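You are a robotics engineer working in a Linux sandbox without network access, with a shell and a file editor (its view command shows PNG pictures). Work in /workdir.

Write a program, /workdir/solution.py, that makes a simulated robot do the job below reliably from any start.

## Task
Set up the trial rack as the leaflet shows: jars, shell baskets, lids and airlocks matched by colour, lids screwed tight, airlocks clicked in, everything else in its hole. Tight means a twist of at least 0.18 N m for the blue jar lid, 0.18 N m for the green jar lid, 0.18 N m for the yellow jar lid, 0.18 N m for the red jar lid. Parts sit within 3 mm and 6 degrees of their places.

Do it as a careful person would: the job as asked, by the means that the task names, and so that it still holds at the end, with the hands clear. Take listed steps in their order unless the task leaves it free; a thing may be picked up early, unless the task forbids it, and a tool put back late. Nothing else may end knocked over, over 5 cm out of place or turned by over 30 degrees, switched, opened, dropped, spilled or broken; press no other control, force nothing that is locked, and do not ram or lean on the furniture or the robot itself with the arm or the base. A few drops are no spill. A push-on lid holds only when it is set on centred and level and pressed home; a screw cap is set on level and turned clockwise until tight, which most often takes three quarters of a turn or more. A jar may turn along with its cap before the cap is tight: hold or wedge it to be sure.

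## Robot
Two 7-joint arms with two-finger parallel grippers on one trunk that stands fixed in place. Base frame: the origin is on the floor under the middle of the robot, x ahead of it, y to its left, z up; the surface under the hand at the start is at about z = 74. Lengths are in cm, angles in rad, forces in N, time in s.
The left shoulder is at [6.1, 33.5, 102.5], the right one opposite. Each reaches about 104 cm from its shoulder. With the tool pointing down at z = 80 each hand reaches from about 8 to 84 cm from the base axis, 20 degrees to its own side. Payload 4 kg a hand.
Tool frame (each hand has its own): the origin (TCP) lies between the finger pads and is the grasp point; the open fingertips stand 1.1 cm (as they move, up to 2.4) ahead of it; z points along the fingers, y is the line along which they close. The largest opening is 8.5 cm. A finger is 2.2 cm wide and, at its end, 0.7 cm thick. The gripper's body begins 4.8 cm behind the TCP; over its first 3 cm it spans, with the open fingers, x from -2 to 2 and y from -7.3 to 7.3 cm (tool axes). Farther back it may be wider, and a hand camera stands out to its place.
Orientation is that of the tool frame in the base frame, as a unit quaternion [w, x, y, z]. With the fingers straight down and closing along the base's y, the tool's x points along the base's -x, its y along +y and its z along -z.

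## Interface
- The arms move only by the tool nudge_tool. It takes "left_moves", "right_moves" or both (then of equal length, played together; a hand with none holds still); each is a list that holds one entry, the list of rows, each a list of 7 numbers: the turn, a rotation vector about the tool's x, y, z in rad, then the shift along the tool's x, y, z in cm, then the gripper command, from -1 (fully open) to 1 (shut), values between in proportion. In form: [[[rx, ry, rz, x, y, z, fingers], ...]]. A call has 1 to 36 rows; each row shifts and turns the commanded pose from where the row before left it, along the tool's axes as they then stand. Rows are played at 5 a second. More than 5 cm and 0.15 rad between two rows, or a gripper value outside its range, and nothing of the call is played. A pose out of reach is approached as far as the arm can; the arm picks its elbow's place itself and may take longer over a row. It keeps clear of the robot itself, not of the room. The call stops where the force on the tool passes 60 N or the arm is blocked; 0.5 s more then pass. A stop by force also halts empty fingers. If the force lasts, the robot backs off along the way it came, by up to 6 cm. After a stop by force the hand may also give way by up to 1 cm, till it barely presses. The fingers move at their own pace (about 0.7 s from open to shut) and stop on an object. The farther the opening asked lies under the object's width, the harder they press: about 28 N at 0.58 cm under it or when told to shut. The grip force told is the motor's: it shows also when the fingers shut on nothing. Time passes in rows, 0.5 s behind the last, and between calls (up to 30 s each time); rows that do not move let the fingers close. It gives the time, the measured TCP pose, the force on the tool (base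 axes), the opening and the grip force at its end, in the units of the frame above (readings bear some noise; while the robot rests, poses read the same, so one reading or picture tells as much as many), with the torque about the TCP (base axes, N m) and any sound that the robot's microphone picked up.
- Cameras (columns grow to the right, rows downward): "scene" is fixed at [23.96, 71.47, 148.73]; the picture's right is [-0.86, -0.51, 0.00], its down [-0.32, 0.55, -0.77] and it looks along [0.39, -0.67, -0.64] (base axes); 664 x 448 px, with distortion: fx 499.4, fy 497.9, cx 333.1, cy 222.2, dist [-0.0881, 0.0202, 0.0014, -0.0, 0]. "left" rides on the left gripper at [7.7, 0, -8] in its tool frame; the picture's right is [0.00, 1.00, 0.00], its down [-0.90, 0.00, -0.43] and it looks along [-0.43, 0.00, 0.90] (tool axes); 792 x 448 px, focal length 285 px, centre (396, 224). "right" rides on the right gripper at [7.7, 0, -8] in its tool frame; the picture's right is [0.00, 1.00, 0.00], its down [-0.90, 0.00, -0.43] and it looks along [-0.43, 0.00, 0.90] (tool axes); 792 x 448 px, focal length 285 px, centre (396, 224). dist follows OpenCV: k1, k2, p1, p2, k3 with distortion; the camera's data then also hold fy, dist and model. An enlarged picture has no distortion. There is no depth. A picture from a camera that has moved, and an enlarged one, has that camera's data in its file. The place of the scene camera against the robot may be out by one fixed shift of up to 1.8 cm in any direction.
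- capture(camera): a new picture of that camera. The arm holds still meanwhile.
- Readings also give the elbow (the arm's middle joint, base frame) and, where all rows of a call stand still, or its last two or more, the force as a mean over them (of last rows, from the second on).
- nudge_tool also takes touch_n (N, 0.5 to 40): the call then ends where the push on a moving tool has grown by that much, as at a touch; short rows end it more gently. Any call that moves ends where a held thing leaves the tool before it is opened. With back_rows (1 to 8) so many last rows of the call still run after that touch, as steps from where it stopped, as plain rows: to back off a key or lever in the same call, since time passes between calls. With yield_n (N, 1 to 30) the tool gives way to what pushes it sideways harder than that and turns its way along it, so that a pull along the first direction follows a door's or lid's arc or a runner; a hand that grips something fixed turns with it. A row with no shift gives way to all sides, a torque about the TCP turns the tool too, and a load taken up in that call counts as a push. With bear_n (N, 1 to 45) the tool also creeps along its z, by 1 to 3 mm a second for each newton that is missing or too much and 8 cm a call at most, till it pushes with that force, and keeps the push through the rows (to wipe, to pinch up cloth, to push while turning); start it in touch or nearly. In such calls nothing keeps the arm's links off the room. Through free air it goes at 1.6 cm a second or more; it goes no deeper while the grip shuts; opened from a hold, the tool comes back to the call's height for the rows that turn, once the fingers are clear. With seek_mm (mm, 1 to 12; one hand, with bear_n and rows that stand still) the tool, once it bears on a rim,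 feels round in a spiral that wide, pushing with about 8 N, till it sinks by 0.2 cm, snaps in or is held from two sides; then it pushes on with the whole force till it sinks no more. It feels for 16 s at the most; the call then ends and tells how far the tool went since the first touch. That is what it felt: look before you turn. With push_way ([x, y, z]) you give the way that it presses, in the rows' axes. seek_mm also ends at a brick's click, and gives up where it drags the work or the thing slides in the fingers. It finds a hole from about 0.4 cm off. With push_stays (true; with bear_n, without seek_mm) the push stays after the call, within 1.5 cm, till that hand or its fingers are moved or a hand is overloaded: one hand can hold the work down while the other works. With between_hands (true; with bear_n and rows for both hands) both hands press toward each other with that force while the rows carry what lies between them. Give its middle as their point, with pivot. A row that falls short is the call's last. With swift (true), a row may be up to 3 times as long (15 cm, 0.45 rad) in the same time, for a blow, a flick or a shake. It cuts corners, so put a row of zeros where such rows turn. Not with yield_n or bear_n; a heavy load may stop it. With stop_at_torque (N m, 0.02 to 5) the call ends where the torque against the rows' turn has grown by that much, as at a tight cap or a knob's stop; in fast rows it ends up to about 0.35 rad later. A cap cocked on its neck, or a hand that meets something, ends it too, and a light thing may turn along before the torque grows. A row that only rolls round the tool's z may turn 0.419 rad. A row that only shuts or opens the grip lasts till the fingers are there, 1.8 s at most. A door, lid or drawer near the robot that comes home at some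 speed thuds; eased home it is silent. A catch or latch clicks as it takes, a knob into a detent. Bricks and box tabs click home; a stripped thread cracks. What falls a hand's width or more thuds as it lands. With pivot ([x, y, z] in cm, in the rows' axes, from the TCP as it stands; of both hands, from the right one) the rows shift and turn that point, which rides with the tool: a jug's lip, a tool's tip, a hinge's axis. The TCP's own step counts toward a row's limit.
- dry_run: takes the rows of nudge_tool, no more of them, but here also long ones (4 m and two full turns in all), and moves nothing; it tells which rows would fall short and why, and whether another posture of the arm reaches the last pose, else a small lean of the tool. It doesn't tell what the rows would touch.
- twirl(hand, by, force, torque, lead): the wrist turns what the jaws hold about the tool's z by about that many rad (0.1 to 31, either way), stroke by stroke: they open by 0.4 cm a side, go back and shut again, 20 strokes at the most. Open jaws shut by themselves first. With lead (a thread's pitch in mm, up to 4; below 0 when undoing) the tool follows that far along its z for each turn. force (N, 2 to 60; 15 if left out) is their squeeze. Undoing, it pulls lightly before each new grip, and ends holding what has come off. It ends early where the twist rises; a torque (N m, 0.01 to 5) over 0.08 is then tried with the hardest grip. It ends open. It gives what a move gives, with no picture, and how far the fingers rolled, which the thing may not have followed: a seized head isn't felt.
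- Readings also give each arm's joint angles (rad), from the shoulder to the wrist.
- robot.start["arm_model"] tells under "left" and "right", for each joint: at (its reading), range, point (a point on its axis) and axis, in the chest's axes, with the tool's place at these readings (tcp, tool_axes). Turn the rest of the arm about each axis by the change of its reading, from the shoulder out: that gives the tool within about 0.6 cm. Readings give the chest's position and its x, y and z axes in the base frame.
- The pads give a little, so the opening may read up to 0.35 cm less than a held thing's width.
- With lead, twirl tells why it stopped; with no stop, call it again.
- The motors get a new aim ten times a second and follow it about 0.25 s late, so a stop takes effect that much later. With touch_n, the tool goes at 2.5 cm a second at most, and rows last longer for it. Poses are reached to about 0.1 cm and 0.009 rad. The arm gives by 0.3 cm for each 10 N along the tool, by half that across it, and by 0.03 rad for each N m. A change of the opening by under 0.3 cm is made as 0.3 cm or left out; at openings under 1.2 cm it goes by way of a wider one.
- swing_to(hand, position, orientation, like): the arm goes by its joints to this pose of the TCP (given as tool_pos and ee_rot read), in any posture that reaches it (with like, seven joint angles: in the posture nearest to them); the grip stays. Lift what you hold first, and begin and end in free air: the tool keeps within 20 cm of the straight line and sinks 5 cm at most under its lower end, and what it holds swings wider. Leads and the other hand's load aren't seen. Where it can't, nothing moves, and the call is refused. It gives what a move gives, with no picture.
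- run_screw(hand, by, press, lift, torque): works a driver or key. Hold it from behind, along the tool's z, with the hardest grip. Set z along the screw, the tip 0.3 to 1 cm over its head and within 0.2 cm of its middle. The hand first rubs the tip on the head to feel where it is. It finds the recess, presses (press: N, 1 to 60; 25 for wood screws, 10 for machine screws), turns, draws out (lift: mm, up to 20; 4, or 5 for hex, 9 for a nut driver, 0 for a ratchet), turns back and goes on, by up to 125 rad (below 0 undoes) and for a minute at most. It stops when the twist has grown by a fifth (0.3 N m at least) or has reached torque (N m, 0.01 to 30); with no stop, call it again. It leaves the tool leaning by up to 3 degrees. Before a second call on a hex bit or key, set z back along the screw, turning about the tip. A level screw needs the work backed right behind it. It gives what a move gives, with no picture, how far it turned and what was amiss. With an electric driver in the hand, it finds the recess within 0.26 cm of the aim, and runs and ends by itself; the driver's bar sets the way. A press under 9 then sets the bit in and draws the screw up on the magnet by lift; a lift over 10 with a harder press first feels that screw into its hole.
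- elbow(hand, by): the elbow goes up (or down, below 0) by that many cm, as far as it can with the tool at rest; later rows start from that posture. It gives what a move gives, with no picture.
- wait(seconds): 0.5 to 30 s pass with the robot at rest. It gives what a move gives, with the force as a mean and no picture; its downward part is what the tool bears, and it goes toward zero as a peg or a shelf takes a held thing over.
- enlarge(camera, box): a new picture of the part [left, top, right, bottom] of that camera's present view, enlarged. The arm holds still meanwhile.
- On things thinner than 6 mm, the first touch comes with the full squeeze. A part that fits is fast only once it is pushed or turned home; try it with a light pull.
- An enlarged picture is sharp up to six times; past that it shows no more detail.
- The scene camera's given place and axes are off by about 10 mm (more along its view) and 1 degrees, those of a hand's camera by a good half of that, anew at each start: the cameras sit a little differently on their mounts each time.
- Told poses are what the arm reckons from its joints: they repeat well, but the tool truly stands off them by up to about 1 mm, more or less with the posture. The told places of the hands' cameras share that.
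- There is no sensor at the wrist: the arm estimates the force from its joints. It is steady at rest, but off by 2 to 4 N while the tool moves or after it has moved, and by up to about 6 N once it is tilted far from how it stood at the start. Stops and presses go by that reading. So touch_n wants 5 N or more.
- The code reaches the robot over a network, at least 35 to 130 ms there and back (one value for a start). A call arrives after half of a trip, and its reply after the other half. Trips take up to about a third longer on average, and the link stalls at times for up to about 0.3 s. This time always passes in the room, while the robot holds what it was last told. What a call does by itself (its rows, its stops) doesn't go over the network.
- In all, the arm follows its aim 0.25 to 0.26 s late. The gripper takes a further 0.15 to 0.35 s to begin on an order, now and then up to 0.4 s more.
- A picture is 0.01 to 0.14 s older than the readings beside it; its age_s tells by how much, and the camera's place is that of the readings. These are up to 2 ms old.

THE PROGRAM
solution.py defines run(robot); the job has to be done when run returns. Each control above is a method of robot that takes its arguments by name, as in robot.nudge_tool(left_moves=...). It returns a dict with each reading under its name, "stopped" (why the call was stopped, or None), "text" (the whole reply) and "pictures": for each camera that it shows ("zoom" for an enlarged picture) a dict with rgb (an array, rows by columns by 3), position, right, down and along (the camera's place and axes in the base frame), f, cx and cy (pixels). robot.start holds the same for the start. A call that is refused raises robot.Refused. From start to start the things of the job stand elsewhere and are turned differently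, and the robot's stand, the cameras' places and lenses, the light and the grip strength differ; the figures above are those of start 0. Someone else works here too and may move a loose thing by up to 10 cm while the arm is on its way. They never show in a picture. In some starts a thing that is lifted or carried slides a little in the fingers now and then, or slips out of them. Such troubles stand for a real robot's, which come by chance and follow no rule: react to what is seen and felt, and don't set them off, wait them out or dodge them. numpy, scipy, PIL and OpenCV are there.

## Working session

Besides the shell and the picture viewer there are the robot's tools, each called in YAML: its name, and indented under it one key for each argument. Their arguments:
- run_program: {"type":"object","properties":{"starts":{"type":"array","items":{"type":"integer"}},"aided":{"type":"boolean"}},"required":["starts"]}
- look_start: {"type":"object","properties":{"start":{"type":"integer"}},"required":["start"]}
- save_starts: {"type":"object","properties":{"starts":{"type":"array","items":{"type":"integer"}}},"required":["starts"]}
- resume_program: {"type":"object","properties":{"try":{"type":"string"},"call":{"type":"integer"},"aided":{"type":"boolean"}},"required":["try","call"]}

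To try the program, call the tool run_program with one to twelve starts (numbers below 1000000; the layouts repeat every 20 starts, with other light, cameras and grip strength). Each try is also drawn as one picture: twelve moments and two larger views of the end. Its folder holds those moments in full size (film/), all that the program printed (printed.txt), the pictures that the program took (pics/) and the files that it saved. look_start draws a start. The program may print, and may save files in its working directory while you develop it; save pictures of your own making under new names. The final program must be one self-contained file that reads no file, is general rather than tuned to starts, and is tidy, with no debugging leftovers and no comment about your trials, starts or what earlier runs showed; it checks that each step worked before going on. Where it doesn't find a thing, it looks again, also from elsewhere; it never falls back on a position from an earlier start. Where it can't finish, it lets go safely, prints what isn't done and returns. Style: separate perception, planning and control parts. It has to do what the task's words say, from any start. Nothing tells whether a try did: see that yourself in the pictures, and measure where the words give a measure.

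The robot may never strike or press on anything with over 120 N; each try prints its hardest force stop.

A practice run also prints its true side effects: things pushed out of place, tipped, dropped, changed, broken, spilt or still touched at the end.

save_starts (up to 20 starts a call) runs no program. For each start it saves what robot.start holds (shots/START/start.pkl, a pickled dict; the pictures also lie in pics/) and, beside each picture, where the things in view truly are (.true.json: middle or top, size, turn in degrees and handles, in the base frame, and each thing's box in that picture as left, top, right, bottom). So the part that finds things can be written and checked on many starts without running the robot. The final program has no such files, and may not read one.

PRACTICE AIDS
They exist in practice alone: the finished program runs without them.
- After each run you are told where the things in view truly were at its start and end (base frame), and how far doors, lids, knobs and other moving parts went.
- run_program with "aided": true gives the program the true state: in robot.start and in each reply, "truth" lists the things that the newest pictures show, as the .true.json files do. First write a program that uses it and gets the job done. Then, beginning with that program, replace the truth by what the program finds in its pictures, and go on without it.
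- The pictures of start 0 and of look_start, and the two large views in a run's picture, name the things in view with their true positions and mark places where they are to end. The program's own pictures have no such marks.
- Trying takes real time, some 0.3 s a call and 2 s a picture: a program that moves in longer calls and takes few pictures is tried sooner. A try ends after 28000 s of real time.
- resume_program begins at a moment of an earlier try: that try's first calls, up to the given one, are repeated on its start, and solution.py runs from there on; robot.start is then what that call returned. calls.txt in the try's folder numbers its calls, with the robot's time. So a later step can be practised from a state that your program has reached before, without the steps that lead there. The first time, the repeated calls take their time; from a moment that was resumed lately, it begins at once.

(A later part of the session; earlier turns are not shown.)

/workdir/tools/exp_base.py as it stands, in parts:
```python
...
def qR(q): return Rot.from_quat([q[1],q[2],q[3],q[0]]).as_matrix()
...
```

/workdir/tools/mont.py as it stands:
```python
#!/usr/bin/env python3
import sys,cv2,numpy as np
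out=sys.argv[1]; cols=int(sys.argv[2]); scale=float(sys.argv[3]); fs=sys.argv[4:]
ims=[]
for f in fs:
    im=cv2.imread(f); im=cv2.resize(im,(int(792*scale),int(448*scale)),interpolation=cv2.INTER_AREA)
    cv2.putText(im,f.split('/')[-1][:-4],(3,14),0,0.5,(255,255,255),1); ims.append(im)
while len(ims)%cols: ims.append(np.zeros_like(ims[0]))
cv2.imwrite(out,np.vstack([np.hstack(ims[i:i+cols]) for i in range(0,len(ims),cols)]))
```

View /workdir/runs/004_start0/film.png

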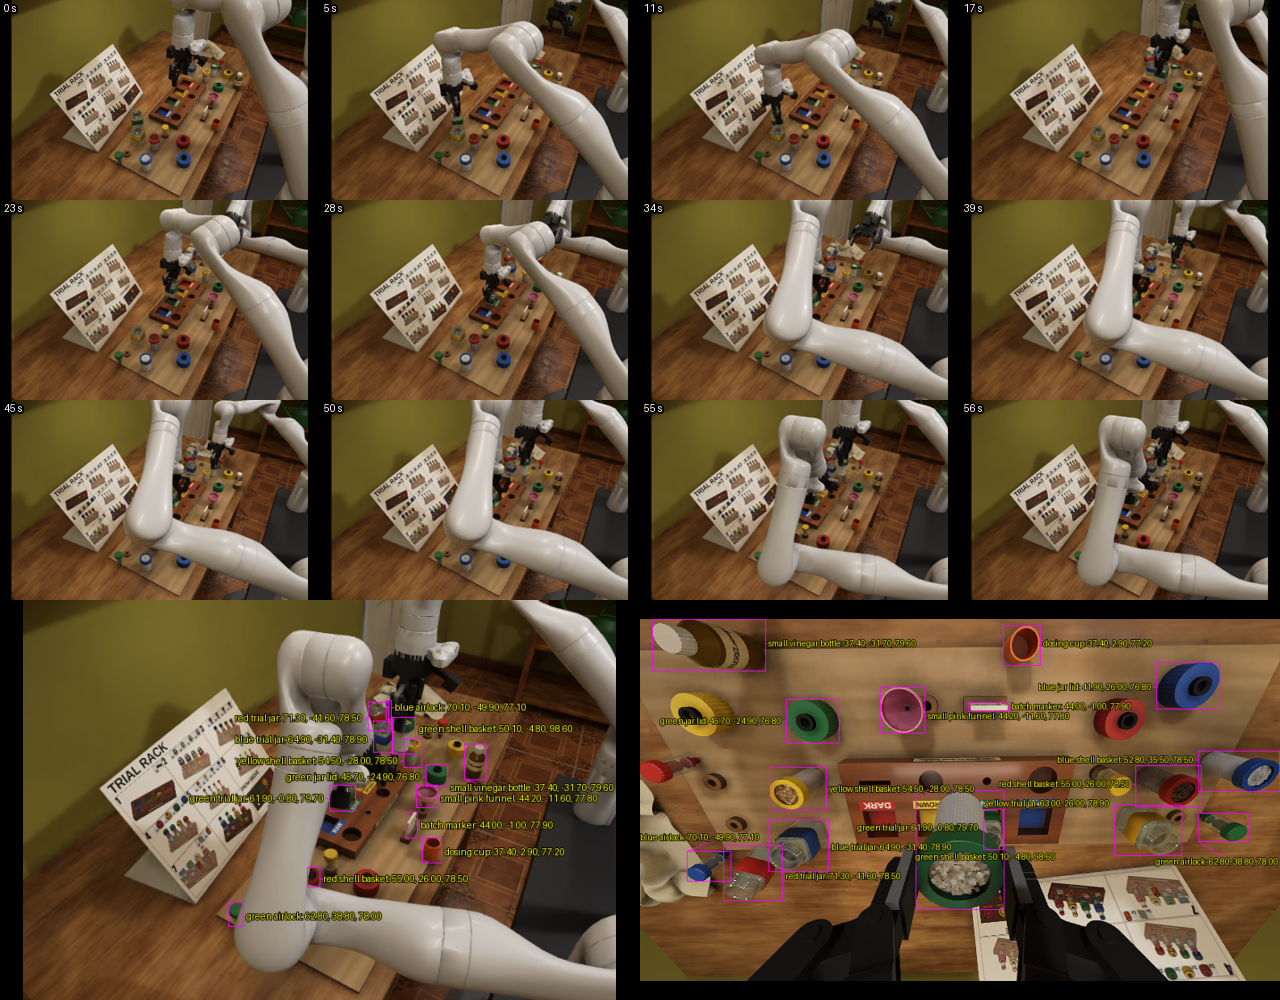

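```bash
cd /workdir; cat > /tmp/m.py <<'EOF'
import sys; sys.path.insert(0,'tools')
from exp_base import *
np.set_printoptions(precision=3,suppress=True,linewidth=170)
L=pickle.load(open('runs/003_start0/log.pkl','rb'))
st=pickle.load(open('shots/0/start.pkl','rb'))
def camR(p): return np.array([p['right'],p['down'],p['along']]).T
for s in range(0,20,3):
  st=pickle.load(open(f'shots/{s}/start.pkl','rb'))
  for h in ('left','right'):
    R=qR(st[h+'_ee_rot']);p=np.array(st[h+'_tool_pos']);c=st['pictures'][h]
    print(s,h,R.T@(c['position']-p),(R.T@camR(c)).ravel())
st=pickle.load(open('shots/0/start.pkl','rb'))
m=st['arm_model']['left']
def fk(q):
    R=np.array(m['tool_axes']).T; p=np.array(m['tcp'])
    for i in range(6,-1,-1):
        Q=Rot.from_rotvec(np.array(m['axis'][i])/np.linalg.norm(m['axis'][i])*(q[i]-m['at'][i])).as_matrix()
        p=m['point'][i]+Q@(p-m['point'][i]); R=Q@R
    return p+[0,0,102.48],R
last=None; cmdp=np.array(st['left_tool_pos']);cmdR=qR(st['left_ee_rot'])
for n,kw,r,pics in L:
    if n=='nudge_tool' and 'left_moves' in kw:
        last=r
        for row in kw['left_moves'][0]:
            cmdp=cmdp+cmdR@row[3:6]; cmdR=cmdR@Rot.from_rotvec(row[:3]).as_matrix()
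    if n=='capture':
        R=qR(last['left_ee_rot']);p=np.array(last['left_tool_pos']);c=pics['left']; pf,Rf=fk(last['left_joint angles'])
        print(R.T@(c['position']-p),'fk',pf-p,'cmd',p-cmdp,Rot.from_matrix(R@cmdR.T).as_rotvec(),c['age_s'])
EOF
python3 /tmp/m.py
```

```text
0 left [ 7.756  0.001 -8.025] [-0.    -0.903 -0.43   1.     0.    -0.001  0.001 -0.43   0.903]
0 right [ 7.684  0.035 -8.075] [ 0.001 -0.904 -0.428  1.     0.002 -0.001  0.002 -0.428  0.904]
3 left [ 7.73  0.01 -8.01] [ 0.001 -0.902 -0.431  1.     0.002 -0.     0.001 -0.431  0.902]
3 right [ 7.73  0.02 -8.06] [ 0.001 -0.902 -0.432  1.     0.001  0.001 -0.    -0.432  0.902]
6 left [ 7.728 -0.065 -8.031] [-0.001 -0.903 -0.43   1.    -0.001  0.001 -0.002 -0.43   0.903]
6 right [ 7.72 -0.03 -8.06] [ 0.001 -0.903 -0.43   1.     0.     0.    -0.    -0.43   0.903]
9 left [ 7.75   0.006 -8.03 ] [-0.    -0.902 -0.432  1.    -0.001  0.001 -0.002 -0.432  0.902]
9 right [ 7.734  0.03  -8.025] [ 0.    -0.902 -0.431  1.    -0.001  0.002 -0.002 -0.431  0.902]
12 left [ 7.78  -0.019 -8.05 ] [-0.001 -0.903 -0.43   1.    -0.001 -0.001  0.001 -0.43   0.903]
12 right [ 7.754  0.03  -8.046] [-0.002 -0.903 -0.43   1.    -0.001 -0.001  0.001 -0.43   0.903]
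15 left [ 7.756 -0.048 -8.055] [-0.001 -0.903 -0.429  1.    -0.001  0.    -0.001 -0.429  0.903]
15 right [ 7.754  0.006 -8.106] [-0.    -0.903 -0.429  1.    -0.001  0.001 -0.001 -0.429  0.903]
18 left [ 7.72   0.015 -8.01 ] [-0.    -0.903 -0.43   1.    -0.    -0.001  0.001 -0.43   0.903]
18 right [ 7.724  0.02  -8.055] [ 0.    -0.903 -0.43   1.     0.     0.    -0.    -0.43   0.903]
[ 7.76   0.011 -8.02 ] fk [ 0.043  0.032 -0.057] cmd [-0.03 -0.09  0.01] [-0.     0.     0.004] 0.021
[ 7.756  0.018 -7.965] fk [-0.006 -0.064 -0.002] cmd [-0.05 -0.06 -0.02] [-0.002  0.002 -0.002] 0.042
[ 7.742  0.036 -8.027] fk [-0.034 -0.042 -0.013] cmd [ 0.01 -0.09 -0.05] [-0.002 -0.004 -0.   ] 0.032
[ 7.766  0.018 -8.055] fk [ 0.021  0.018 -0.006] cmd [ 0.01  -0.05  -0.124] [ 0.004 -0.002 -0.   ] 0.033
[ 7.734  0.078 -8.045] fk [ 0.015  0.014 -0.004] cmd [ 0.01  -0.02  -0.033] [-0.002 -0.004  0.002] 0.027
[ 7.638  0.057 -8.062] fk [0.055 0.098 0.036] cmd [ 0.01  -0.02  -0.022] [ 0.001 -0.004 -0.003] 0.04
[ 7.618  0.017 -8.05 ] fk [ 0.038  0.068 -0.034] cmd [-0.01  0.01 -0.  ] [ 0.002 -0.     0.005] 0.023
[ 7.709  0.089 -7.975] fk [ 0.036  0.083 -0.085] cmd [0.    0.006 0.089] [ 0.002  0.004 -0.003] 0.019
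[ 7.776 -0.071 -8.036] fk [-0.068 -0.03  -0.057] cmd [0.07  0.066 0.009] [ 0.004  0.003 -0.001] 0.022
[ 7.752  0.018 -8.007] fk [-0.008 -0.04  -0.069] cmd [-0.02   0.09   0.018] [ 0.005 -0.     0.005] 0.039
[ 7.783  0.07  -8.002] fk [-0.014 -0.009 -0.038] cmd [-0.019  0.011  0.08 ] [ 0.004 -0.001  0.   ] 0.043
[ 7.729  0.052 -8.099] fk [-0.018 -0.009  0.031] cmd [0.02  0.071 0.035] [-0.001 -0.005  0.001] 0.024
[ 7.78   0.001 -8.009] fk [-0.033 -0.06  -0.019] cmd [0.025 1.601 0.056] [-0.086 -0.002 -0.002] 0.037
[ 7.7    0.085 -8.03 ] fk [-0.077 -0.024  0.023] cmd [-0.09   1.195 -0.264] [-0.084 -0.002 -0.006] 0.032
[ 7.75   0.021 -8.04 ] fk [-0.023 -0.034  0.032] cmd [-0.01   1.305 -0.284] [-0.084 -0.002 -0.004] 0.04
[ 7.74   0.031 -8.05 ] fk [-0.013 -0.024  0.042] cmd [-0.02   1.295 -0.294] [-0.084 -0.002 -0.004] 0.038
[ 7.74   0.021 -8.05 ] fk [-0.013 -0.034  0.042] cmd [-0.02   1.305 -0.294] [-0.084 -0.002 -0.004] 0.046
[ 7.74   0.021 -8.05 ] fk [-0.013 -0.034  0.042] cmd [-0.02   1.305 -0.294] [-0.084 -0.002 -0.004] 0.034
```

```bash
cd /workdir; cat >> /tmp/m.py <<'EOF'
print('----')
a=np.arcsin(0.4303);Rm=np.array([[0,-np.cos(a),-np.sin(a)],[1,0,0],[0,-np.sin(a),np.cos(a)]])
T=[];RR=[]
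for s in range(20):
  s_=pickle.load(open(f'shots/{s}/start.pkl','rb'))
  for h in ('left','right'):
    m_=s_['arm_model'][h];R=np.array(s_['chest axes']).T@np.array(m_['tool_axes']).T;p=np.array(s_['chest axes']).T@m_['tcp']+s_['chest position'];c=s_['pictures'][h]
    T.append(R.T@(c['position']-p));RR.append(R.T@camR(c))
print(np.mean(T,0),np.std(T,0)); np.set_printoptions(precision=5);print(np.mean(RR,0),np.std(RR,0)); np.set_printoptions(precision=3)
tm=np.mean(T,0);Rm=np.mean(RR,0)
cmdp=np.array(st['left_tool_pos']);cmdR=qR(st['left_ee_rot'])
cmdp=np.array(m['tcp'])+[0,0,102.48];cmdR=np.array(m['tool_axes']).T
for n,kw,r,pics in L:
    if n=='nudge_tool' and 'left_moves' in kw:
        last=r
        for row in kw['left_moves'][0]:
            cmdp=cmdp+cmdR@row[3:6]; cmdR=cmdR@Rot.from_rotvec(row[:3]).as_matrix()
    if n=='capture':
        c=pics['left'];R=camR(c)@Rm.T;p=c['position']-R@tm; pf,Rf=fk(last['left_joint angles'])
        print('cam-cmd',p-cmdp,Rot.from_matrix(R@cmdR.T).as_rotvec(),'cam-fk',p-pf,Rot.from_matrix(R@Rf.T).as_rotvec())
for s in (0,5,9):
  s_=pickle.load(open(f'shots/{s}/start.pkl','rb'))
  for h in ('left','right'):
    m_=s_['arm_model'][h]; P=np.array(m_['point']+[m_['tcp']]); print(h,m_['at'],np.linalg.norm(np.diff(P,axis=0),axis=1))
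EOF
python3 /tmp/m.py | sed -n '/----/,$p'
```

```text
----
[ 7.692  0.004 -8.048] [0.05  0.041 0.026]
[[-0.00002 -0.90271 -0.43027]
 [ 1.       0.00001 -0.00005]
 [ 0.00004 -0.43028  0.90271]] [[0.00075 0.00039 0.00081]
 [0.      0.00089 0.00097]
 [0.00108 0.00082 0.0004 ]]
cam-cmd [-0.11  -0.063 -0.022] [-0.001  0.002  0.004] cam-fk [-0.12  -0.035  0.02 ] [-0.002  0.001 -0.001]
cam-cmd [-0.119 -0.017 -0.111] [-0.002  0.003 -0.002] cam-fk [-0.059  0.072 -0.083] [ 0.001 -0.     0.   ]
cam-cmd [-0.061 -0.054 -0.091] [-0.005 -0.001 -0.001] cam-fk [-0.027  0.045 -0.022] [-0.001  0.001  0.001]
cam-cmd [-0.065 -0.014 -0.111] [ 0.001 -0.001  0.001] cam-fk [-0.092 -0.013  0.014] [-0.001  0.001 -0.001]
cam-cmd [-0.066  0.024 -0.037] [-0.002 -0.003  0.   ] cam-fk [-0.084 -0.001 -0.003] [-0.001  0.001 -0.001]
cam-cmd [-0.056  0.038 -0.033] [-0.003 -0.002 -0.003] cam-fk [-0.115 -0.07  -0.049] [-0.003  0.002 -0.   ]
cam-cmd [-0.086  0.054 -0.009] [-0.001  0.001  0.003] cam-fk [-0.107 -0.055  0.027] [-0.002  0.001 -0.002]
cam-cmd [-0.077  0.083  0.004] [ 0.     0.005 -0.003] cam-fk [-0.107 -0.037 -0.003] [-0.003  0.     0.   ]
cam-cmd [-0.043  0.068  0.004] [0.002 0.004 0.   ] cam-fk [-0.038  0.002  0.05 ] [-0.002 -0.001  0.002]
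cam-cmd [-0.108  0.113 -0.001] [0.003 0.002 0.003] cam-fk [-0.073  0.033  0.045] [-0.001  0.    -0.001]
cam-cmd [-0.093  0.091 -0.007] [ 0.002 -0.    -0.001] cam-fk [-0.048  0.058 -0.045] [-0.002  0.001  0.   ]
cam-cmd [-0.049  0.157  0.04 ] [-0.003 -0.002  0.001] cam-fk [-0.034  0.065 -0.02 ] [-0.002  0.003  0.   ]
cam-cmd [-0.065  1.637  0.024] [-0.086 -0.002 -0.003] cam-fk [-0.047  0.066 -0.013] [0.    0.    0.001]
cam-cmd [-0.115  1.305 -0.285] [-0.086 -0.001 -0.004] cam-fk [ 0.067  0.105 -0.043] [-0.002 -0.001  0.002]
cam-cmd [-0.085  1.342 -0.295] [-0.086 -0.001 -0.004] cam-fk [-0.038  0.042 -0.042] [-0.001  0.001 -0.   ]
cam-cmd [-0.084  1.34  -0.296] [-0.086 -0.001 -0.004] cam-fk [-0.037  0.04  -0.044] [-0.001  0.001 -0.   ]
cam-cmd [-0.085  1.34  -0.296] [-0.086 -0.001 -0.004] cam-fk [-0.038  0.04  -0.044] [-0.001  0.001 -0.   ]
cam-cmd [-0.084  1.34  -0.296] [-0.086 -0.001 -0.004] cam-fk [-0.037  0.04  -0.044] [-0.001  0.001 -0.   ]
left [0.21206, 0.63879, -0.5133, 1.19154, 0.30229, 1.38544, 2.44329] [12.851 21.05  21.043 20.855 10.591 16.75  14.2  ]
right [2.10714, -0.61628, 1.43833, 1.62176, 0.61139, 1.60483, 2.46632] [12.851 21.046 21.049 20.853 10.598 16.74  14.21 ]
left [0.09617, 0.59586, -0.5887, 1.27322, 0.32289, 1.36659, 2.46999] [12.851 21.049 21.047 20.85  10.586 16.74  14.21 ]
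right [0.44768, 0.4674, 1.06291, 1.505, -0.4105, 1.409, -2.50507] [12.851 21.045 21.048 20.855 10.594 16.75  14.2  ]
left [-0.07365, 0.31241, -0.69726, 1.48178, 0.20124, 1.41983, 2.51101] [12.851 21.047 21.044 20.856 10.589 16.75  14.2  ]
right [-0.59481, 0.58102, -1.29224, 1.48789, 0.55851, 1.48807, 2.44381] [12.851 21.05  21.043 20.86  10.589 16.74  14.21 ]
```

```bash
cd /workdir/runs/004_start0/pics; /workdir/tools/mont.py /tmp/a.png 2 1 008_left.png 015_left.png 030_left.png 036_left.png 045_right.png 053_right.png
```

```text
(no output)
```

View /tmp/a.png

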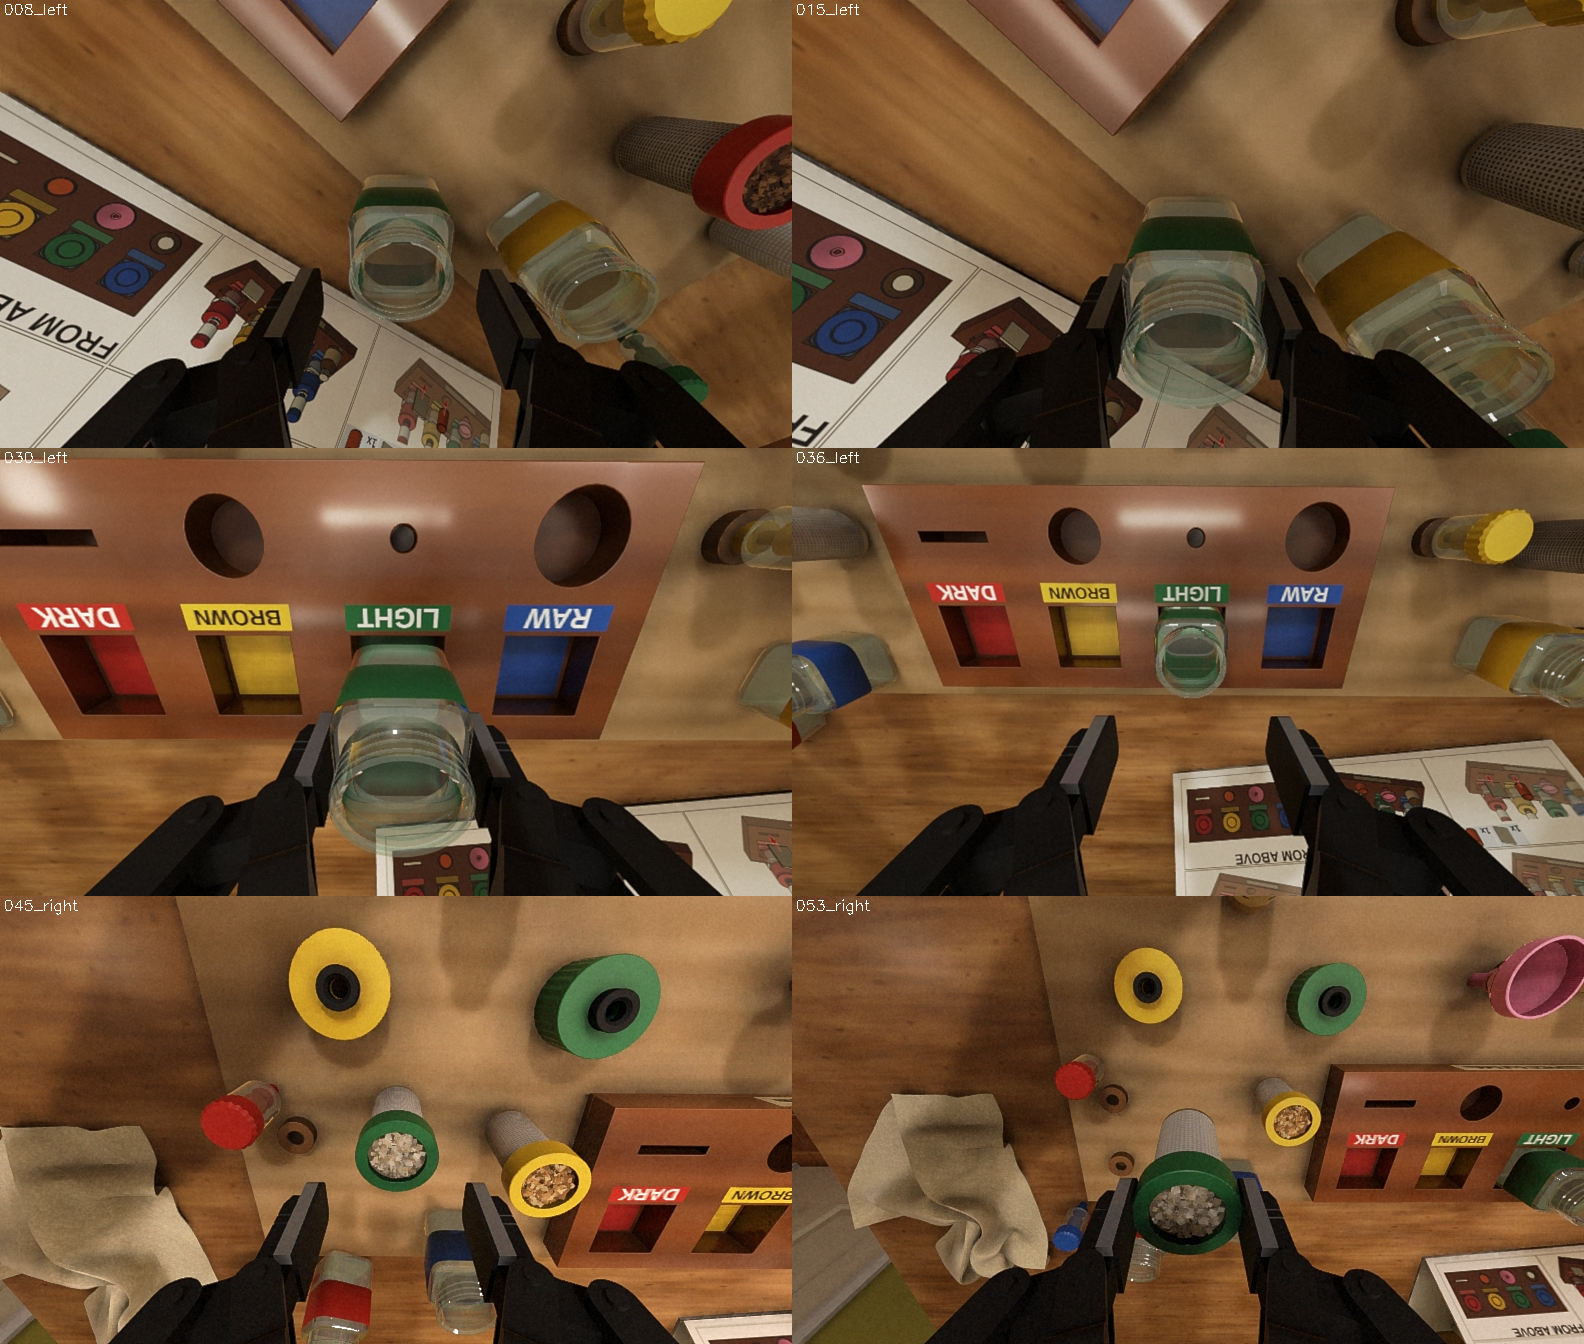

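```bash
cd /workdir; cat > tools/exp_base.py <<'EOF'
import numpy as np, pickle, time
from scipy.spatial.transform import Rotation as Rot
def qR(q): return Rot.from_quat([q[1],q[2],q[3],q[0]]).as_matrix()
DOWN=np.diag([-1.,1,-1])
def rot(ax,deg): return Rot.from_euler(ax,deg,degrees=True).as_matrix()
def G(w): return float(np.clip(1-2*w/8.5,-1,1))
def Y(d): return rot('z',d)@DOWN
class H:
    def __init__(s,robot):
        s.r=robot; s.last=robot.start; s.grip={'left':-1,'right':-1}; s.log=[]
        s.cmd={h:s.pose(h) for h in ('left','right')}
    def pose(s,h): return np.array(s.last[h+'_tool_pos'],float), qR(s.last[h+'_ee_rot'])
    def rows(s,h,p,R,g,step=4.,n=None):
        p0,R0=s.cmd[h]
        if p is None: p=p0
        if R is None: R=R0
        s.cmd[h]=(np.array(p,float),R)
        rv=Rot.from_matrix(R0.T@R).as_rotvec(); d=np.array(p)-p0
        n=n or max(1,int(np.ceil(max(np.linalg.norm(d)/step,np.linalg.norm(rv)/0.14))))
        out=[]
        for i in range(n):
            Ri=R0@Rot.from_rotvec(rv*i/n).as_matrix()
            out.append([*(rv/n),*(Ri.T@d/n),g])
        return [[float(x) for x in r] for r in out]
    def call(s,name,**kw):
        t=time.time()
        r=getattr(s.r,name)(**kw)
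        if 'left_tool_pos' in r: s.last=r
        s.log.append((name,kw,{k:v for k,v in r.items() if k!='pictures'},{c:{k:v for k,v in p.items() if k!='rgb'} for c,p in r.get('pictures',{}).items()}))
        s.dt=time.time()-t; s.save()
        return r
    def extra(s,r):
        return [l for l in r['text'].split('\n') if not l.startswith(('left_','right_','chest','time_s','left joints','right joints'))]
    def move(s,h,p=None,R=None,g=None,step=4.,n=None,pad=0,**kw):
        if g is not None: s.grip[h]=g
        rows=s.rows(h,p,R,s.grip[h],step,n)+[[0,0,0,0,0,0,s.grip[h]]]*pad
        r=s.call('nudge_tool',**{h+'_moves':[rows]},**kw)
        q,Q=s.pose(h); p,R=s.cmd[h]
        print(h[0],r['time_s'],q.tolist(),'e',np.round(q-p,2).tolist(),np.round(Rot.from_matrix(Q@R.T).as_rotvec(),3).tolist(),'F',r[h+'_ft_force'],'o',r[h+'_opening'],r[h+'_grasp_force'],'rt%.1f'%s.dt,s.extra(r) or '')
        if r['stopped'] or kw or np.linalg.norm(q-p)>.5: s.cmd[h]=(q,Q)
        return r
    def save(s): pickle.dump(s.log,open('log.pkl','wb'))
    def truth(s,n):
        for t in s.last['truth']:
            if t['name']==n: print('   TRUTH',n,t['centre'],t['yaw'],t['tilt'],t['foot_top_z'],{k:v for k,v in t.items() if k not in ('name','centre','size','yaw','tilt','foot_top_z','box')} or '')
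EOF
cat tools/exp_base.py > solution.py; cat >> solution.py <<'EOF'
def run(robot):
    h=H(robot)
    def cap(hand): h.call('capture',camera=hand)
    def pick(hand,xy,z,yaw,w):
        h.move(hand,[*xy,98],Y(yaw),g=G(w+1.4))
        h.move(hand,[*xy,z+5]); cap(hand)
        h.move(hand,[*xy,z],step=1.5)
        h.move(hand,g=1)
        h.move(hand,[*xy,99],step=3)
    def place(hand,P,z,w,name,touch=6,step=0.5):
        h.move(hand,[*P,99],Y(0)); h.move(hand,[*P,z]); cap(hand)
        h.move(hand,[*P,z-9],step=step,touch_n=touch); cap(hand); h.truth(name)
    def leave(hand,w,name):
        h.move(hand,g=G(w+1.2)); h.move(hand,[*h.cmd[hand][0][:2],98],Y(0)); cap(hand); h.truth(name)
    def park(hand): h.move(hand,[45,22 if hand=='left' else -35,105],Y(0))
    P=(61.83,-0.75)
    pick('left',(68.5,18.7),80.9,45,5); place('left',P,85,5,'green trial jar'); leave('left',5,'green trial jar'); park('left')
    pick('right',(52.7,-36.4),83.0,0,4.4); place('right',P,92.5,4.4,'green shell basket'); leave('right',4.4,'green shell basket')
    pick('right',(45.7,-24.9),78.0,0,5.4); place('right',P,89,5.4,'green jar lid')
    r=h.call('twirl',hand='right',by=12,force=15,torque=0.25,lead=3); print(r['text'], h.dt); h.cmd['right']=h.pose('right')
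    cap('right'); h.truth('green jar lid');h.truth('green trial jar')
    h.move('right',g=G(6.6)); h.move('right',[*P,95]); h.move('right',R=Y(-90));h.move('right',R=Y(0)); cap('right'); h.truth('green jar lid');park('right')
    pick('left',(62.8,38.8),81.3,20,3); place('left',P,95,3,'green airlock',25,0.3); leave('left',3,'green airlock')
    pick('left',(44.2,-11.6),81.3,0,5.2); place('left',(54.48,-0.5),85.5,5.2,'small pink funnel'); leave('left',5.2,'small pink funnel')
    pick('left',(37.4,2.9),80,0,3.4); place('left',(54.48,-9),85,3.4,'dosing cup'); leave('left',3.4,'dosing cup'); park('left')
    pick('right',(44,-1),81,0,4.5); place('right',(54.48,-17.5),86,4.5,'batch marker'); leave('right',4.5,'batch marker')
    pick('right',(37.4,-31.7),82.5,0,4.2); place('right',(54.48,8),87.5,4.2,'small vinegar bottle'); leave('right',4.2,'small vinegar bottle'); park('right')
    h.call('enlarge',camera='scene',box=[300,170,420,290])
EOF
```

```text
(no output)
```

run_program:
  starts: [0]
  aided: true

```text
start 0: the program crashed; ended at 46 s after 39 calls; force stops 0; side effects: trial lid green is still touched; picture: runs/005_start0/film.png
truly, at the start (base frame, cm): blue trial jar middle [64.9, -31.4, 78.9], turned -2.0 degrees; blue shell basket middle [52.8, 35.5, 78.5], turned -124.0 degrees; green trial jar middle [68.5, 18.7, 78.9], turned 135.0 degrees; green shell basket middle [52.7, -36.4, 78.5], turned 172.0 degrees; yellow trial jar middle [63.0, 26.0, 78.9], turned -90.0 degrees; yellow shell basket middle [54.5, -28.0, 78.5], turned -90.0 degrees; red trial jar middle [71.3, -41.6, 78.5], turned -31.0 degrees; red shell basket middle [55.0, 26.0, 78.5], turned -90.0 degrees; small vinegar bottle middle [37.4, -31.7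, 79.6], turned 88.0 degrees; small pink funnel middle [44.2, -11.6, 77.8], turned -45.0 degrees; dosing cup middle [37.4, 2.9, 77.2], turned 126.0 degrees; batch marker middle [44.0, -1.0, 77.9], turned -90.0 degrees; blue jar lid middle [41.9, 26.0, 76.8], turned 57.0 degrees; blue airlock middle [70.1, -49.9, 77.1], turned 175.0 degrees; green jar lid middle [45.7, -24.9, 76.8], turned -173.0 degrees; green airlock middle [62.8, 38.8, 78.0], turned -149.0 degrees
truly, at the end (base frame, cm): blue trial jar middle [64.9, -31.4, 78.9], turned -2.0 degrees; blue shell basket middle [52.8, 35.5, 78.5], turned -124.0 degrees; green trial jar middle [61.9, -0.8, 79.7], turned 90.0 degrees; green shell basket middle [80.6, -7.5, 76.0], turned 96.0 degrees; yellow trial jar middle [63.0, 26.0, 78.9], turned -90.0 degrees; yellow shell basket middle [54.5, -28.0, 78.5], turned -90.0 degrees; red trial jar middle [71.3, -41.6, 78.5], turned -31.0 degrees; red shell basket middle [55.0, 26.0, 78.5], turned -90.0 degrees; small vinegar bottle middle [37.4, -31.7, 79.6], turned 88.0 degrees; small pink funnel middle [44.2, -11.6, 77.8], turned -45.0 degrees; dosing cup middle [37.4, 2.9, 77.2], turned 126.0 degrees; batch marker middle [44.0, -1.0, 77.9], turned -90.0 degrees; blue jar lid middle [41.9, 26.0, 76.8], turned 57.0 degrees; blue airlock middle [70.1, -49.9, 77.1], turned 175.0 degrees; green jar lid middle [57.8, -7.4, 97.9], turned -172.0 degrees; green airlock middle [62.8, 38.8, 78.0], turned -149.0 degrees
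nd 0.017 rad)']
   TRUTH green shell basket [60.1, -8.7, 93.5] 171.0 1 [89.8, 97.1] 
r 33.4 [60.15, -8.86, 98.07] e [0.0, -0.01, 0.05] [0.0, 0.0, 0.0] F [-1.5, 0.9, -0.5] o 5.63 0.0 rt1.0 ['heard: thud']
r 34.2 [60.23, -8.96, 98.08] e [0.08, -0.11, 0.08] [0.016, -0.006, -0.02] F [-0.9, 0.6, -0.5] o 5.63 0.1 rt0.7 
   TRUTH green shell basket [80.6, -7.5, 76.0] 96.0 85 [72.6, 79.4] 
r 36.3 [45.37, -24.68, 97.89] e [-0.33, 0.22, -0.11] [0.01, -0.008, -0.02] F [-0.8, 1.8, -0.4] o 6.84 0.0 rt1.0 
r 37.8 [45.48, -24.52, 82.88] e [-0.22, 0.38, -0.12] [0.008, -0.004, -0.02] F [-1.3, -0.5, -1.2] o 6.84 0.0 rt0.7 
r 39.3 [45.53, -24.5, 77.79] e [-0.17, 0.4, -0.21] [0.008, -0.004, -0.02] F [-0.5, 1.0, 1.4] o 6.8 0.0 rt0.7 
r 41.2 [45.52, -24.5, 77.85] e [-0.18, 0.4, -0.15] [0.008, -0.004, -0.02] F [-1.2, 0.7, 0.7] o 5.32 27.6 rt2.4 
r 43.2 [45.4, -24.69, 98.93] e [-0.3, 0.21, -0.07] [0.008, -0.004, -0.02] F [-1.9, -0.3, -0.9] o 5.32 27.6 rt2.4 
r 45.2 [57.58, -7.52, 99.1] e [-4.25, -6.77, 0.1] [0.008, -0.004, -0.02] F [-2.4, 0.3, 0.9] o 5.32 28.0 rt2.0 ['right hand out of reach, approached as far as the arm can: row 6 (row 6: joint 1 at its end (1 is at the shoulder); short by 0.8 cm and 0.0 rad)']
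r 46.0 [57.69, -7.46, 98.94] e [-4.14, -6.71, 9.94] [0.004, -0.006, -0.008] F [-1.3, 0.0, -0.7] o 5.32 27.5 rt1.1 ['right hand out of reach, approached as far as the arm can: row 1 (row 1: joint 1 at its end (1 is at the shoulder); short by 3.0 cm and 0.0 rad)']
Traceback (most recent call last):
  File "solution.py", line 64, in run
    pick('right',(45.7,-24.9),78.0,0,5.4); place('right',P,89,5.4,'green jar lid')
                                           ~~~~~^^^^^^^^^^^^^^^^^^^^^^^^^^^^^^^^^^
  File "solution.py", line 57, in place
    h.move(hand,[*P,z-9],step=step,touch_n=touch); cap(hand); h.truth(name)
    ~~~~~~^^^^^^^^^^^^^^^^^^^^^^^^^^^^^^^^^^^^^^^
  File "solution.py", line 37, in move
    r=s.call('nudge_tool',**{h+'_moves':[rows]},**kw)
  File "solution.py", line 27, in call
    r=getattr(s.r,name)(**kw)
Refused: the rows must be a list of 1 to 36 entries
```

```bash
cd /workdir; grep -v '^\(left\|chest\|time\)[_ ]' runs/005_start0/printed.txt | cut -c1-330 | sed -n '6,200p' | awk 'length>0' | grep -v "9[89]\.[0-9]*\] e"
```

```text
l 11.6 [61.83, -0.77, 84.99] e [0.0, -0.02, -0.01] [-0.002, 0.0, -0.002] F [-0.4, 0.2, 0.6] o 4.99 27.8 rt1.3 
l 14.2 [61.9, -0.82, 81.7] e [0.07, -0.07, 5.7] [-0.002, -0.006, 0.0] F [0.3, 1.6, 1.5] o 4.99 27.7 rt3.0 ["stopped in row 9 (left hand): the force on the tool changed by as much as was asked; the commanded pose now lies on the row's line, as far along as the tool got"]
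   TRUTH green trial jar [61.9, -0.8, 79.7] 90.0 0 [75.7, 83.7] 
l 15.5 [61.9, -0.82, 81.69] e [0.0, 0.0, -0.01] [0.0, 0.0, 0.0] F [-0.1, 1.1, 0.7] o 6.25 0.0 rt1.3 
   TRUTH green trial jar [61.9, -0.8, 79.7] 90.0 0 [75.7, 83.7] 
l 19.5 [45.05, 21.98, 105.21] e [0.05, -0.02, 0.21] [0.0, 0.0, 0.0] F [-0.7, 0.7, 0.5] o 6.25 0.0 rt1.0 
r 22.4 [52.74, -36.39, 88.03] e [0.04, 0.01, 0.03] [0.0, 0.0, 0.0] F [-1.1, -0.8, 1.7] o 5.83 0.0 rt0.6 
r 23.9 [52.67, -36.34, 83.01] e [-0.03, 0.06, 0.01] [0.0, 0.0, 0.0] F [-0.5, 1.8, 1.0] o 5.83 0.0 rt0.7 
r 25.6 [52.73, -36.39, 83.05] e [0.03, 0.01, 0.05] [0.0, 0.0, 0.0] F [-1.9, 0.1, 0.5] o 4.36 27.7 rt1.8 
   TRUTH green shell basket [60.1, -8.7, 93.5] 171.0 1 [89.8, 97.1] 
   TRUTH green shell basket [80.6, -7.5, 76.0] 96.0 85 [72.6, 79.4] 
r 36.3 [45.37, -24.68, 97.89] e [-0.33, 0.22, -0.11] [0.01, -0.008, -0.02] F [-0.8, 1.8, -0.4] o 6.84 0.0 rt1.0 
r 37.8 [45.48, -24.52, 82.88] e [-0.22, 0.38, -0.12] [0.008, -0.004, -0.02] F [-1.3, -0.5, -1.2] o 6.84 0.0 rt0.7 
r 39.3 [45.53, -24.5, 77.79] e [-0.17, 0.4, -0.21] [0.008, -0.004, -0.02] F [-0.5, 1.0, 1.4] o 6.8 0.0 rt0.7 
r 41.2 [45.52, -24.5, 77.85] e [-0.18, 0.4, -0.15] [0.008, -0.004, -0.02] F [-1.2, 0.7, 0.7] o 5.32 27.6 rt2.4 
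Traceback (most recent call last):
  File "solution.py", line 64, in run
    pick('right',(45.7,-24.9),78.0,0,5.4); place('right',P,89,5.4,'green jar lid')
                                           ~~~~~^^^^^^^^^^^^^^^^^^^^^^^^^^^^^^^^^^
  File "solution.py", line 57, in place
    h.move(hand,[*P,z-9],step=step,touch_n=touch); cap(hand); h.truth(name)
    ~~~~~~^^^^^^^^^^^^^^^^^^^^^^^^^^^^^^^^^^^^^^^
  File "solution.py", line 37, in move
    r=s.call('nudge_tool',**{h+'_moves':[rows]},**kw)
  File "solution.py", line 27, in call
    r=getattr(s.r,name)(**kw)
Refused: the rows must be a list of 1 to 36 entries
```

```bash
mkdir -p /workdir/src && cd /workdir && cat > src/00_head.py <<'EOF'
"""Sets up the trial rack as its leaflet shows.

Sections: geometry, models of the things, perception, kinematics, planning, control, the job.
Lengths are in cm and angles in rad; poses are 4 x 4 matrices in the base frame unless named otherwise.
"""
import itertools
from dataclasses import dataclass, field

import cv2
import numpy as np
from scipy import ndimage
from scipy.spatial.transform import Rotation

# ======================================================================================================
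# Geometry
# ======================================================================================================

X, Y, Z = np.eye(3)
HANDS = ("left", "right")
SIDE = {"left": 1.0, "right": -1.0}
TOOL_DOWN = np.diag([-1.0, 1.0, -1.0])


def unit(v):
    return v / np.maximum(np.linalg.norm(v, axis=-1, keepdims=True), 1e-12)


def wrap(angle):
    return (angle + np.pi) % (2 * np.pi) - np.pi


def turn(rotvec):
    return Rotation.from_rotvec(rotvec).as_matrix()


def rotvec_of(rot):
    return Rotation.from_matrix(rot).as_rotvec()


def pose(position=(0, 0, 0), rot=np.eye(3)):
    position, rot = np.asarray(position, float), np.asarray(rot, float)
    out = np.zeros(np.broadcast_shapes(position.shape[:-1], rot.shape[:-2]) + (4, 4))
    out[..., :3, :3], out[..., :3, 3], out[..., 3, 3] = rot, position, 1
    return out


def inverse(frame):
    rot = np.swapaxes(frame[..., :3, :3], -1, -2)
    return pose(-(rot @ frame[..., :3, 3:])[..., 0], rot)


def apply(frame, points):
    """Points (n, 3) of one frame or of a stack of frames, in the outer frame."""
    return np.asarray(points, float) @ np.swapaxes(frame[..., :3, :3], -1, -2) + frame[..., None, :3, 3]


def shifted(frame, by):
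    out = np.array(frame, float)
    out[..., :3, 3] += by
    return out


def swing(a, b):
    """Rotation vector of the shortest turn from direction a to direction b."""
    axis = np.cross(a, b)
    size = np.linalg.norm(axis, axis=-1, keepdims=True)
    return unit(axis + 1e-9 * X) * np.arctan2(size, np.sum(a * b, axis=-1, keepdims=True))


def angle_between(a, b):
    return float(np.arccos(np.clip(unit(a) @ unit(b), -1, 1)))


def tool_rot(yaw, lean=(0, 0, 0)):
    """Tool pointing down, turned by yaw about the vertical, then leant by a rotation vector."""
    return turn(lean) @ turn(yaw * Z) @ TOOL_DOWN


def yaw_and_lean(rot):
    lean = swing(-Z, rot[:, 2])
    upright = turn(-lean) @ rot @ TOOL_DOWN
    return np.arctan2(upright[1, 0], upright[0, 0]), lean

EOF
cat > src/40_kinematics.py <<'EOF'

# ======================================================================================================
# Kinematics
# ======================================================================================================

class Kinematics:
    """One arm's joints, for stacks of postures at a time."""

    ELBOW_OUT = -0.6                                         # third joint of the preferred posture
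    USABLE = np.array([[-2.7, 2.7], [-2.0, 2.0], [-2.7, 2.7], [0.2, 2.4], [-2.6, 2.6], [-1.95, 1.95], [-2.85, 2.85]])

    def __init__(self, hand, start):
        model = start["arm_model"][hand]
        chest = pose(start["chest position"], np.array(start["chest axes"]).T)
        self.side = SIDE[hand]
        self.at = np.array(model["at"])
        self.points = apply(chest, model["point"])
        self.axes = unit(np.array(model["axis"]) @ chest[:3, :3].T)
        self.tool = chest @ pose(model["tcp"], Rotation.from_matrix(np.array(model["tool_axes"]).T).as_matrix())
        self.shoulder = self.points[1]

    def forward(self, joints):
        """Tool poses, and a point and the direction of each joint's axis."""
        frame = np.tile(np.eye(4), (len(joints), 1, 1))
        points, axes = [], []
        for point, axis, angle in zip(self.points, self.axes, (joints - self.at).T):
            points.append(frame[:, :3, :3] @ point + frame[:, :3, 3])
            axes.append(frame[:, :3, :3] @ axis)
            rot = turn(angle[:, None] * axis)
            frame = frame @ pose(point - rot @ point, rot)
        return frame @ self.tool, np.stack(points, 1), np.stack(axes, 1)

    def solve(self, goals):
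        """Preferred postures for tool poses, and how far each keeps from the joints' usable ends (< 0: no)."""
        goals = goals.reshape(-1, 4, 4)
        joints = np.tile([0.0, 0.7, self.ELBOW_OUT, 1.1, 0.35, 1.4, 0.0], (len(goals), 1))
        offset = goals[:, :3, 3] - 31 * goals[:, :3, 2] - self.shoulder
        joints[:, 0] = -self.side * np.arctan2(offset[:, 1], offset[:, 0]) - 0.3
        tools, _, axes = self.forward(joints)
        wanted = (turn(swing(goals[:, :3, 2], tools[:, :3, 2])) @ goals[:, :3, :1])[..., 0]
        joints[:, 6] = np.arctan2(np.sum(np.cross(tools[:, :3, 0], wanted) * axes[:, 6], 1),
                                  np.sum(tools[:, :3, 0] * wanted, 1))
        free = [0, 1, 3, 4, 5, 6]
        for _ in range(16):
            tools, points, axes = self.forward(joints)
            error = np.hstack([(goals[:, :3, 3] - tools[:, :3, 3]) / 30,
                               rotvec_of(goals[:, :3, :3] @ tools[:, :3, :3].transpose(0, 2, 1))])
            jac = np.concatenate([np.cross(axes, tools[:, None, :3, 3] - points) / 30, axes], 2)[:, free]
            step = np.linalg.solve(jac @ jac.transpose(0, 2, 1) + 1e-3 * np.eye(6), jac @ error[..., None])[..., 0]
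            joints[:, free] += step / np.maximum(1, np.abs(step).max(1, keepdims=True) / 0.5)
            joints[:, 3] = np.maximum(joints[:, 3], 0.08)
        joints = wrap(joints)
        margin = np.minimum(joints - self.USABLE[:, 0], self.USABLE[:, 1] - joints).min(1)
        return joints, np.where(np.linalg.norm(error, axis=1) < 0.005, margin, -1.0)

EOF
cat > tools/build.py <<'EOF'
#!/usr/bin/env python3
"""build.py [extra files...]: concatenates src/*.py (+ extras) into solution.py and lib.py"""
import glob,sys,os
os.chdir('/workdir')
body=''.join(open(f).read() for f in sorted(glob.glob('src/[0-9]*.py')))
open('tools/lib.py','w').write(body)
open('solution.py','w').write(body.rstrip('\n')+'\n'+''.join('\n\n'+open(f).read() for f in sys.argv[1:]))
EOF
chmod +x tools/build.py; tools/build.py; cat > /tmp/m.py <<'EOF'
import sys; sys.path.insert(0,'tools')
from lib import *
import pickle,time
np.set_printoptions(precision=2,suppress=True,linewidth=170)
st=pickle.load(open('shots/0/start.pkl','rb'))
K={h:Kinematics(h,st) for h in HANDS}
for h in HANDS:
    s=SIDE[h]
    G=np.array([pose([x,s*y,z],tool_rot(s*np.radians(w))) for x,y,z,w in [(55,0,100,0),(55,0,100,90),(35,52,106,90),(72,4,85,90),(30,10,80,0),(54,17,82,0),(80,44,80,90),(64.5,22.5,82,0),(49,23,85,0)]])
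    t=time.time();q,m=K[h].solve(G);print(h,time.time()-t);print(np.c_[q,m])
t=time.time();q,m=K[h].solve(np.tile(G,(100,1,1)));print(time.time()-t)
def qR(q): return Rotation.from_quat([q[1],q[2],q[3],q[0]]).as_matrix()
L=pickle.load(open('runs/003_start0/log.pkl','rb'));k=K['left'];q=np.array(st['left_joint angles'])
for n,kw,r,pics in L[:26]:
    if n=='nudge_tool' and 'left_moves' in kw:
        T=k.forward(q[None])[0][0]
        for row in kw['left_moves'][0]:
            T=T@pose(row[3:6],turn(row[:3]))
            for it in range(8):
                t,P,A=k.forward(q[None]);e=np.r_[T[:3,3]-t[0,:3,3],rotvec_of(T[:3,:3]@t[0,:3,:3].T)]
                J=np.c_[np.cross(A[0],t[0,:3,3]-P[0]),A[0]].T; q=q+0.5*np.linalg.pinv(J)@e
        print(q,np.array(r['left_joint angles'])-q); q=np.array(r['left_joint angles'])
EOF
python3 /tmp/m.py
```

```text
left 0.009399890899658203
[[ 0.35  0.79 -0.6   0.93  0.41  1.52  2.32  0.43]
 [ 0.35  0.79 -0.6   0.93  0.41  1.52  0.75  0.43]
 [-1.11  0.13 -0.6   1.7   0.08  1.34  2.07  0.61]
 [ 0.39  1.35 -0.6   0.12  0.59  1.69  1.12 -0.08]
 [ 0.32  0.59 -0.6   2.2   0.65  0.54  1.72  0.2 ]
 [-0.03  0.81 -0.6   1.59  0.54  0.92  2.38  0.47]
 [ 0.01  1.7  -0.6   0.08  0.75  2.17  2.14 -1.  ]
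 [-0.1   0.97 -0.6   1.21  0.55  1.11  2.62  0.23]
 [-0.17  0.64 -0.6   1.79  0.46  0.85  2.49  0.36]]
right 0.008572816848754883
[[ 0.35  0.79 -0.6   0.93  0.41  1.52  2.32  0.43]
 [ 0.35  0.79 -0.6   0.93  0.41  1.52  0.75  0.43]
 [-1.11  0.13 -0.6   1.7   0.08  1.34  2.07  0.61]
 [ 0.38  1.35 -0.6   0.14  0.59  1.68  1.11 -0.06]
 [ 0.32  0.59 -0.6   2.2   0.65  0.54  1.72  0.2 ]
 [-0.03  0.81 -0.6   1.59  0.54  0.92  2.38  0.47]
 [-0.01  1.67 -0.6   0.08  0.72  2.11  2.08 -1.  ]
 [-0.1   0.97 -0.6   1.22  0.55  1.11  2.62  0.23]
 [-0.17  0.64 -0.6   1.8   0.46  0.85  2.49  0.36]]
0.12192416191101074
[ 0.29  0.57 -0.53  1.14  0.28  1.5   2.38] [-0.    0.   -0.   -0.    0.    0.   -0.01]
[ 0.33  0.82 -0.48  0.66  0.35  1.71  2.52] [-0.    0.   -0.01 -0.    0.    0.    0.01]
[-0.04  0.54 -0.54  1.2   0.27  1.48  2.68] [-0.   -0.   -0.    0.01  0.   -0.01 -0.  ]
[ 0.56  0.92 -0.48  0.62  0.38  1.65  2.31] [ 0.    0.01 -0.   -0.    0.01  0.   -0.  ]
[ 0.43  0.75 -0.38  0.94  0.26  1.49  1.7 ] [-0. -0. -0.  0. -0. -0.  0.]
[ 0.51  0.73 -0.2   0.94  0.13  1.48  0.91] [-0.    0.   -0.   -0.    0.01  0.    0.  ]
[ 0.57  0.8   0.02  0.8  -0.02  1.54 -0.03] [-0.    0.   -0.   -0.01  0.    0.01 -0.01]
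[ 0.7   0.78 -0.15  0.9   0.44  1.57  1.25] [-0.    0.   -0.01 -0.    0.    0.    0.01]
[ 0.34  0.79 -0.62  0.93  0.43  1.52  2.84] [ 0.01 -0.    0.02 -0.   -0.02 -0.    0.01]
[ 0.4   0.99 -0.53  0.55  0.21  1.93  2.42] [-0.   -0.01  0.    0.01 -0.   -0.01 -0.01]
[ 0.49  0.65 -0.33  1.4   0.64  0.88  2.07] [-0.   -0.   -0.    0.    0.01 -0.   -0.  ]
[-0.23  0.76 -0.78  1.37  0.11  1.01  2.74] [-0.01  0.   -0.01  0.01  0.   -0.01  0.  ]
[ 0.29  1.31 -1.77  0.93  0.71  2.49  1.51] [ 0.43 -0.07  1.45 -0.84 -0.12 -0.45  0.99]
```

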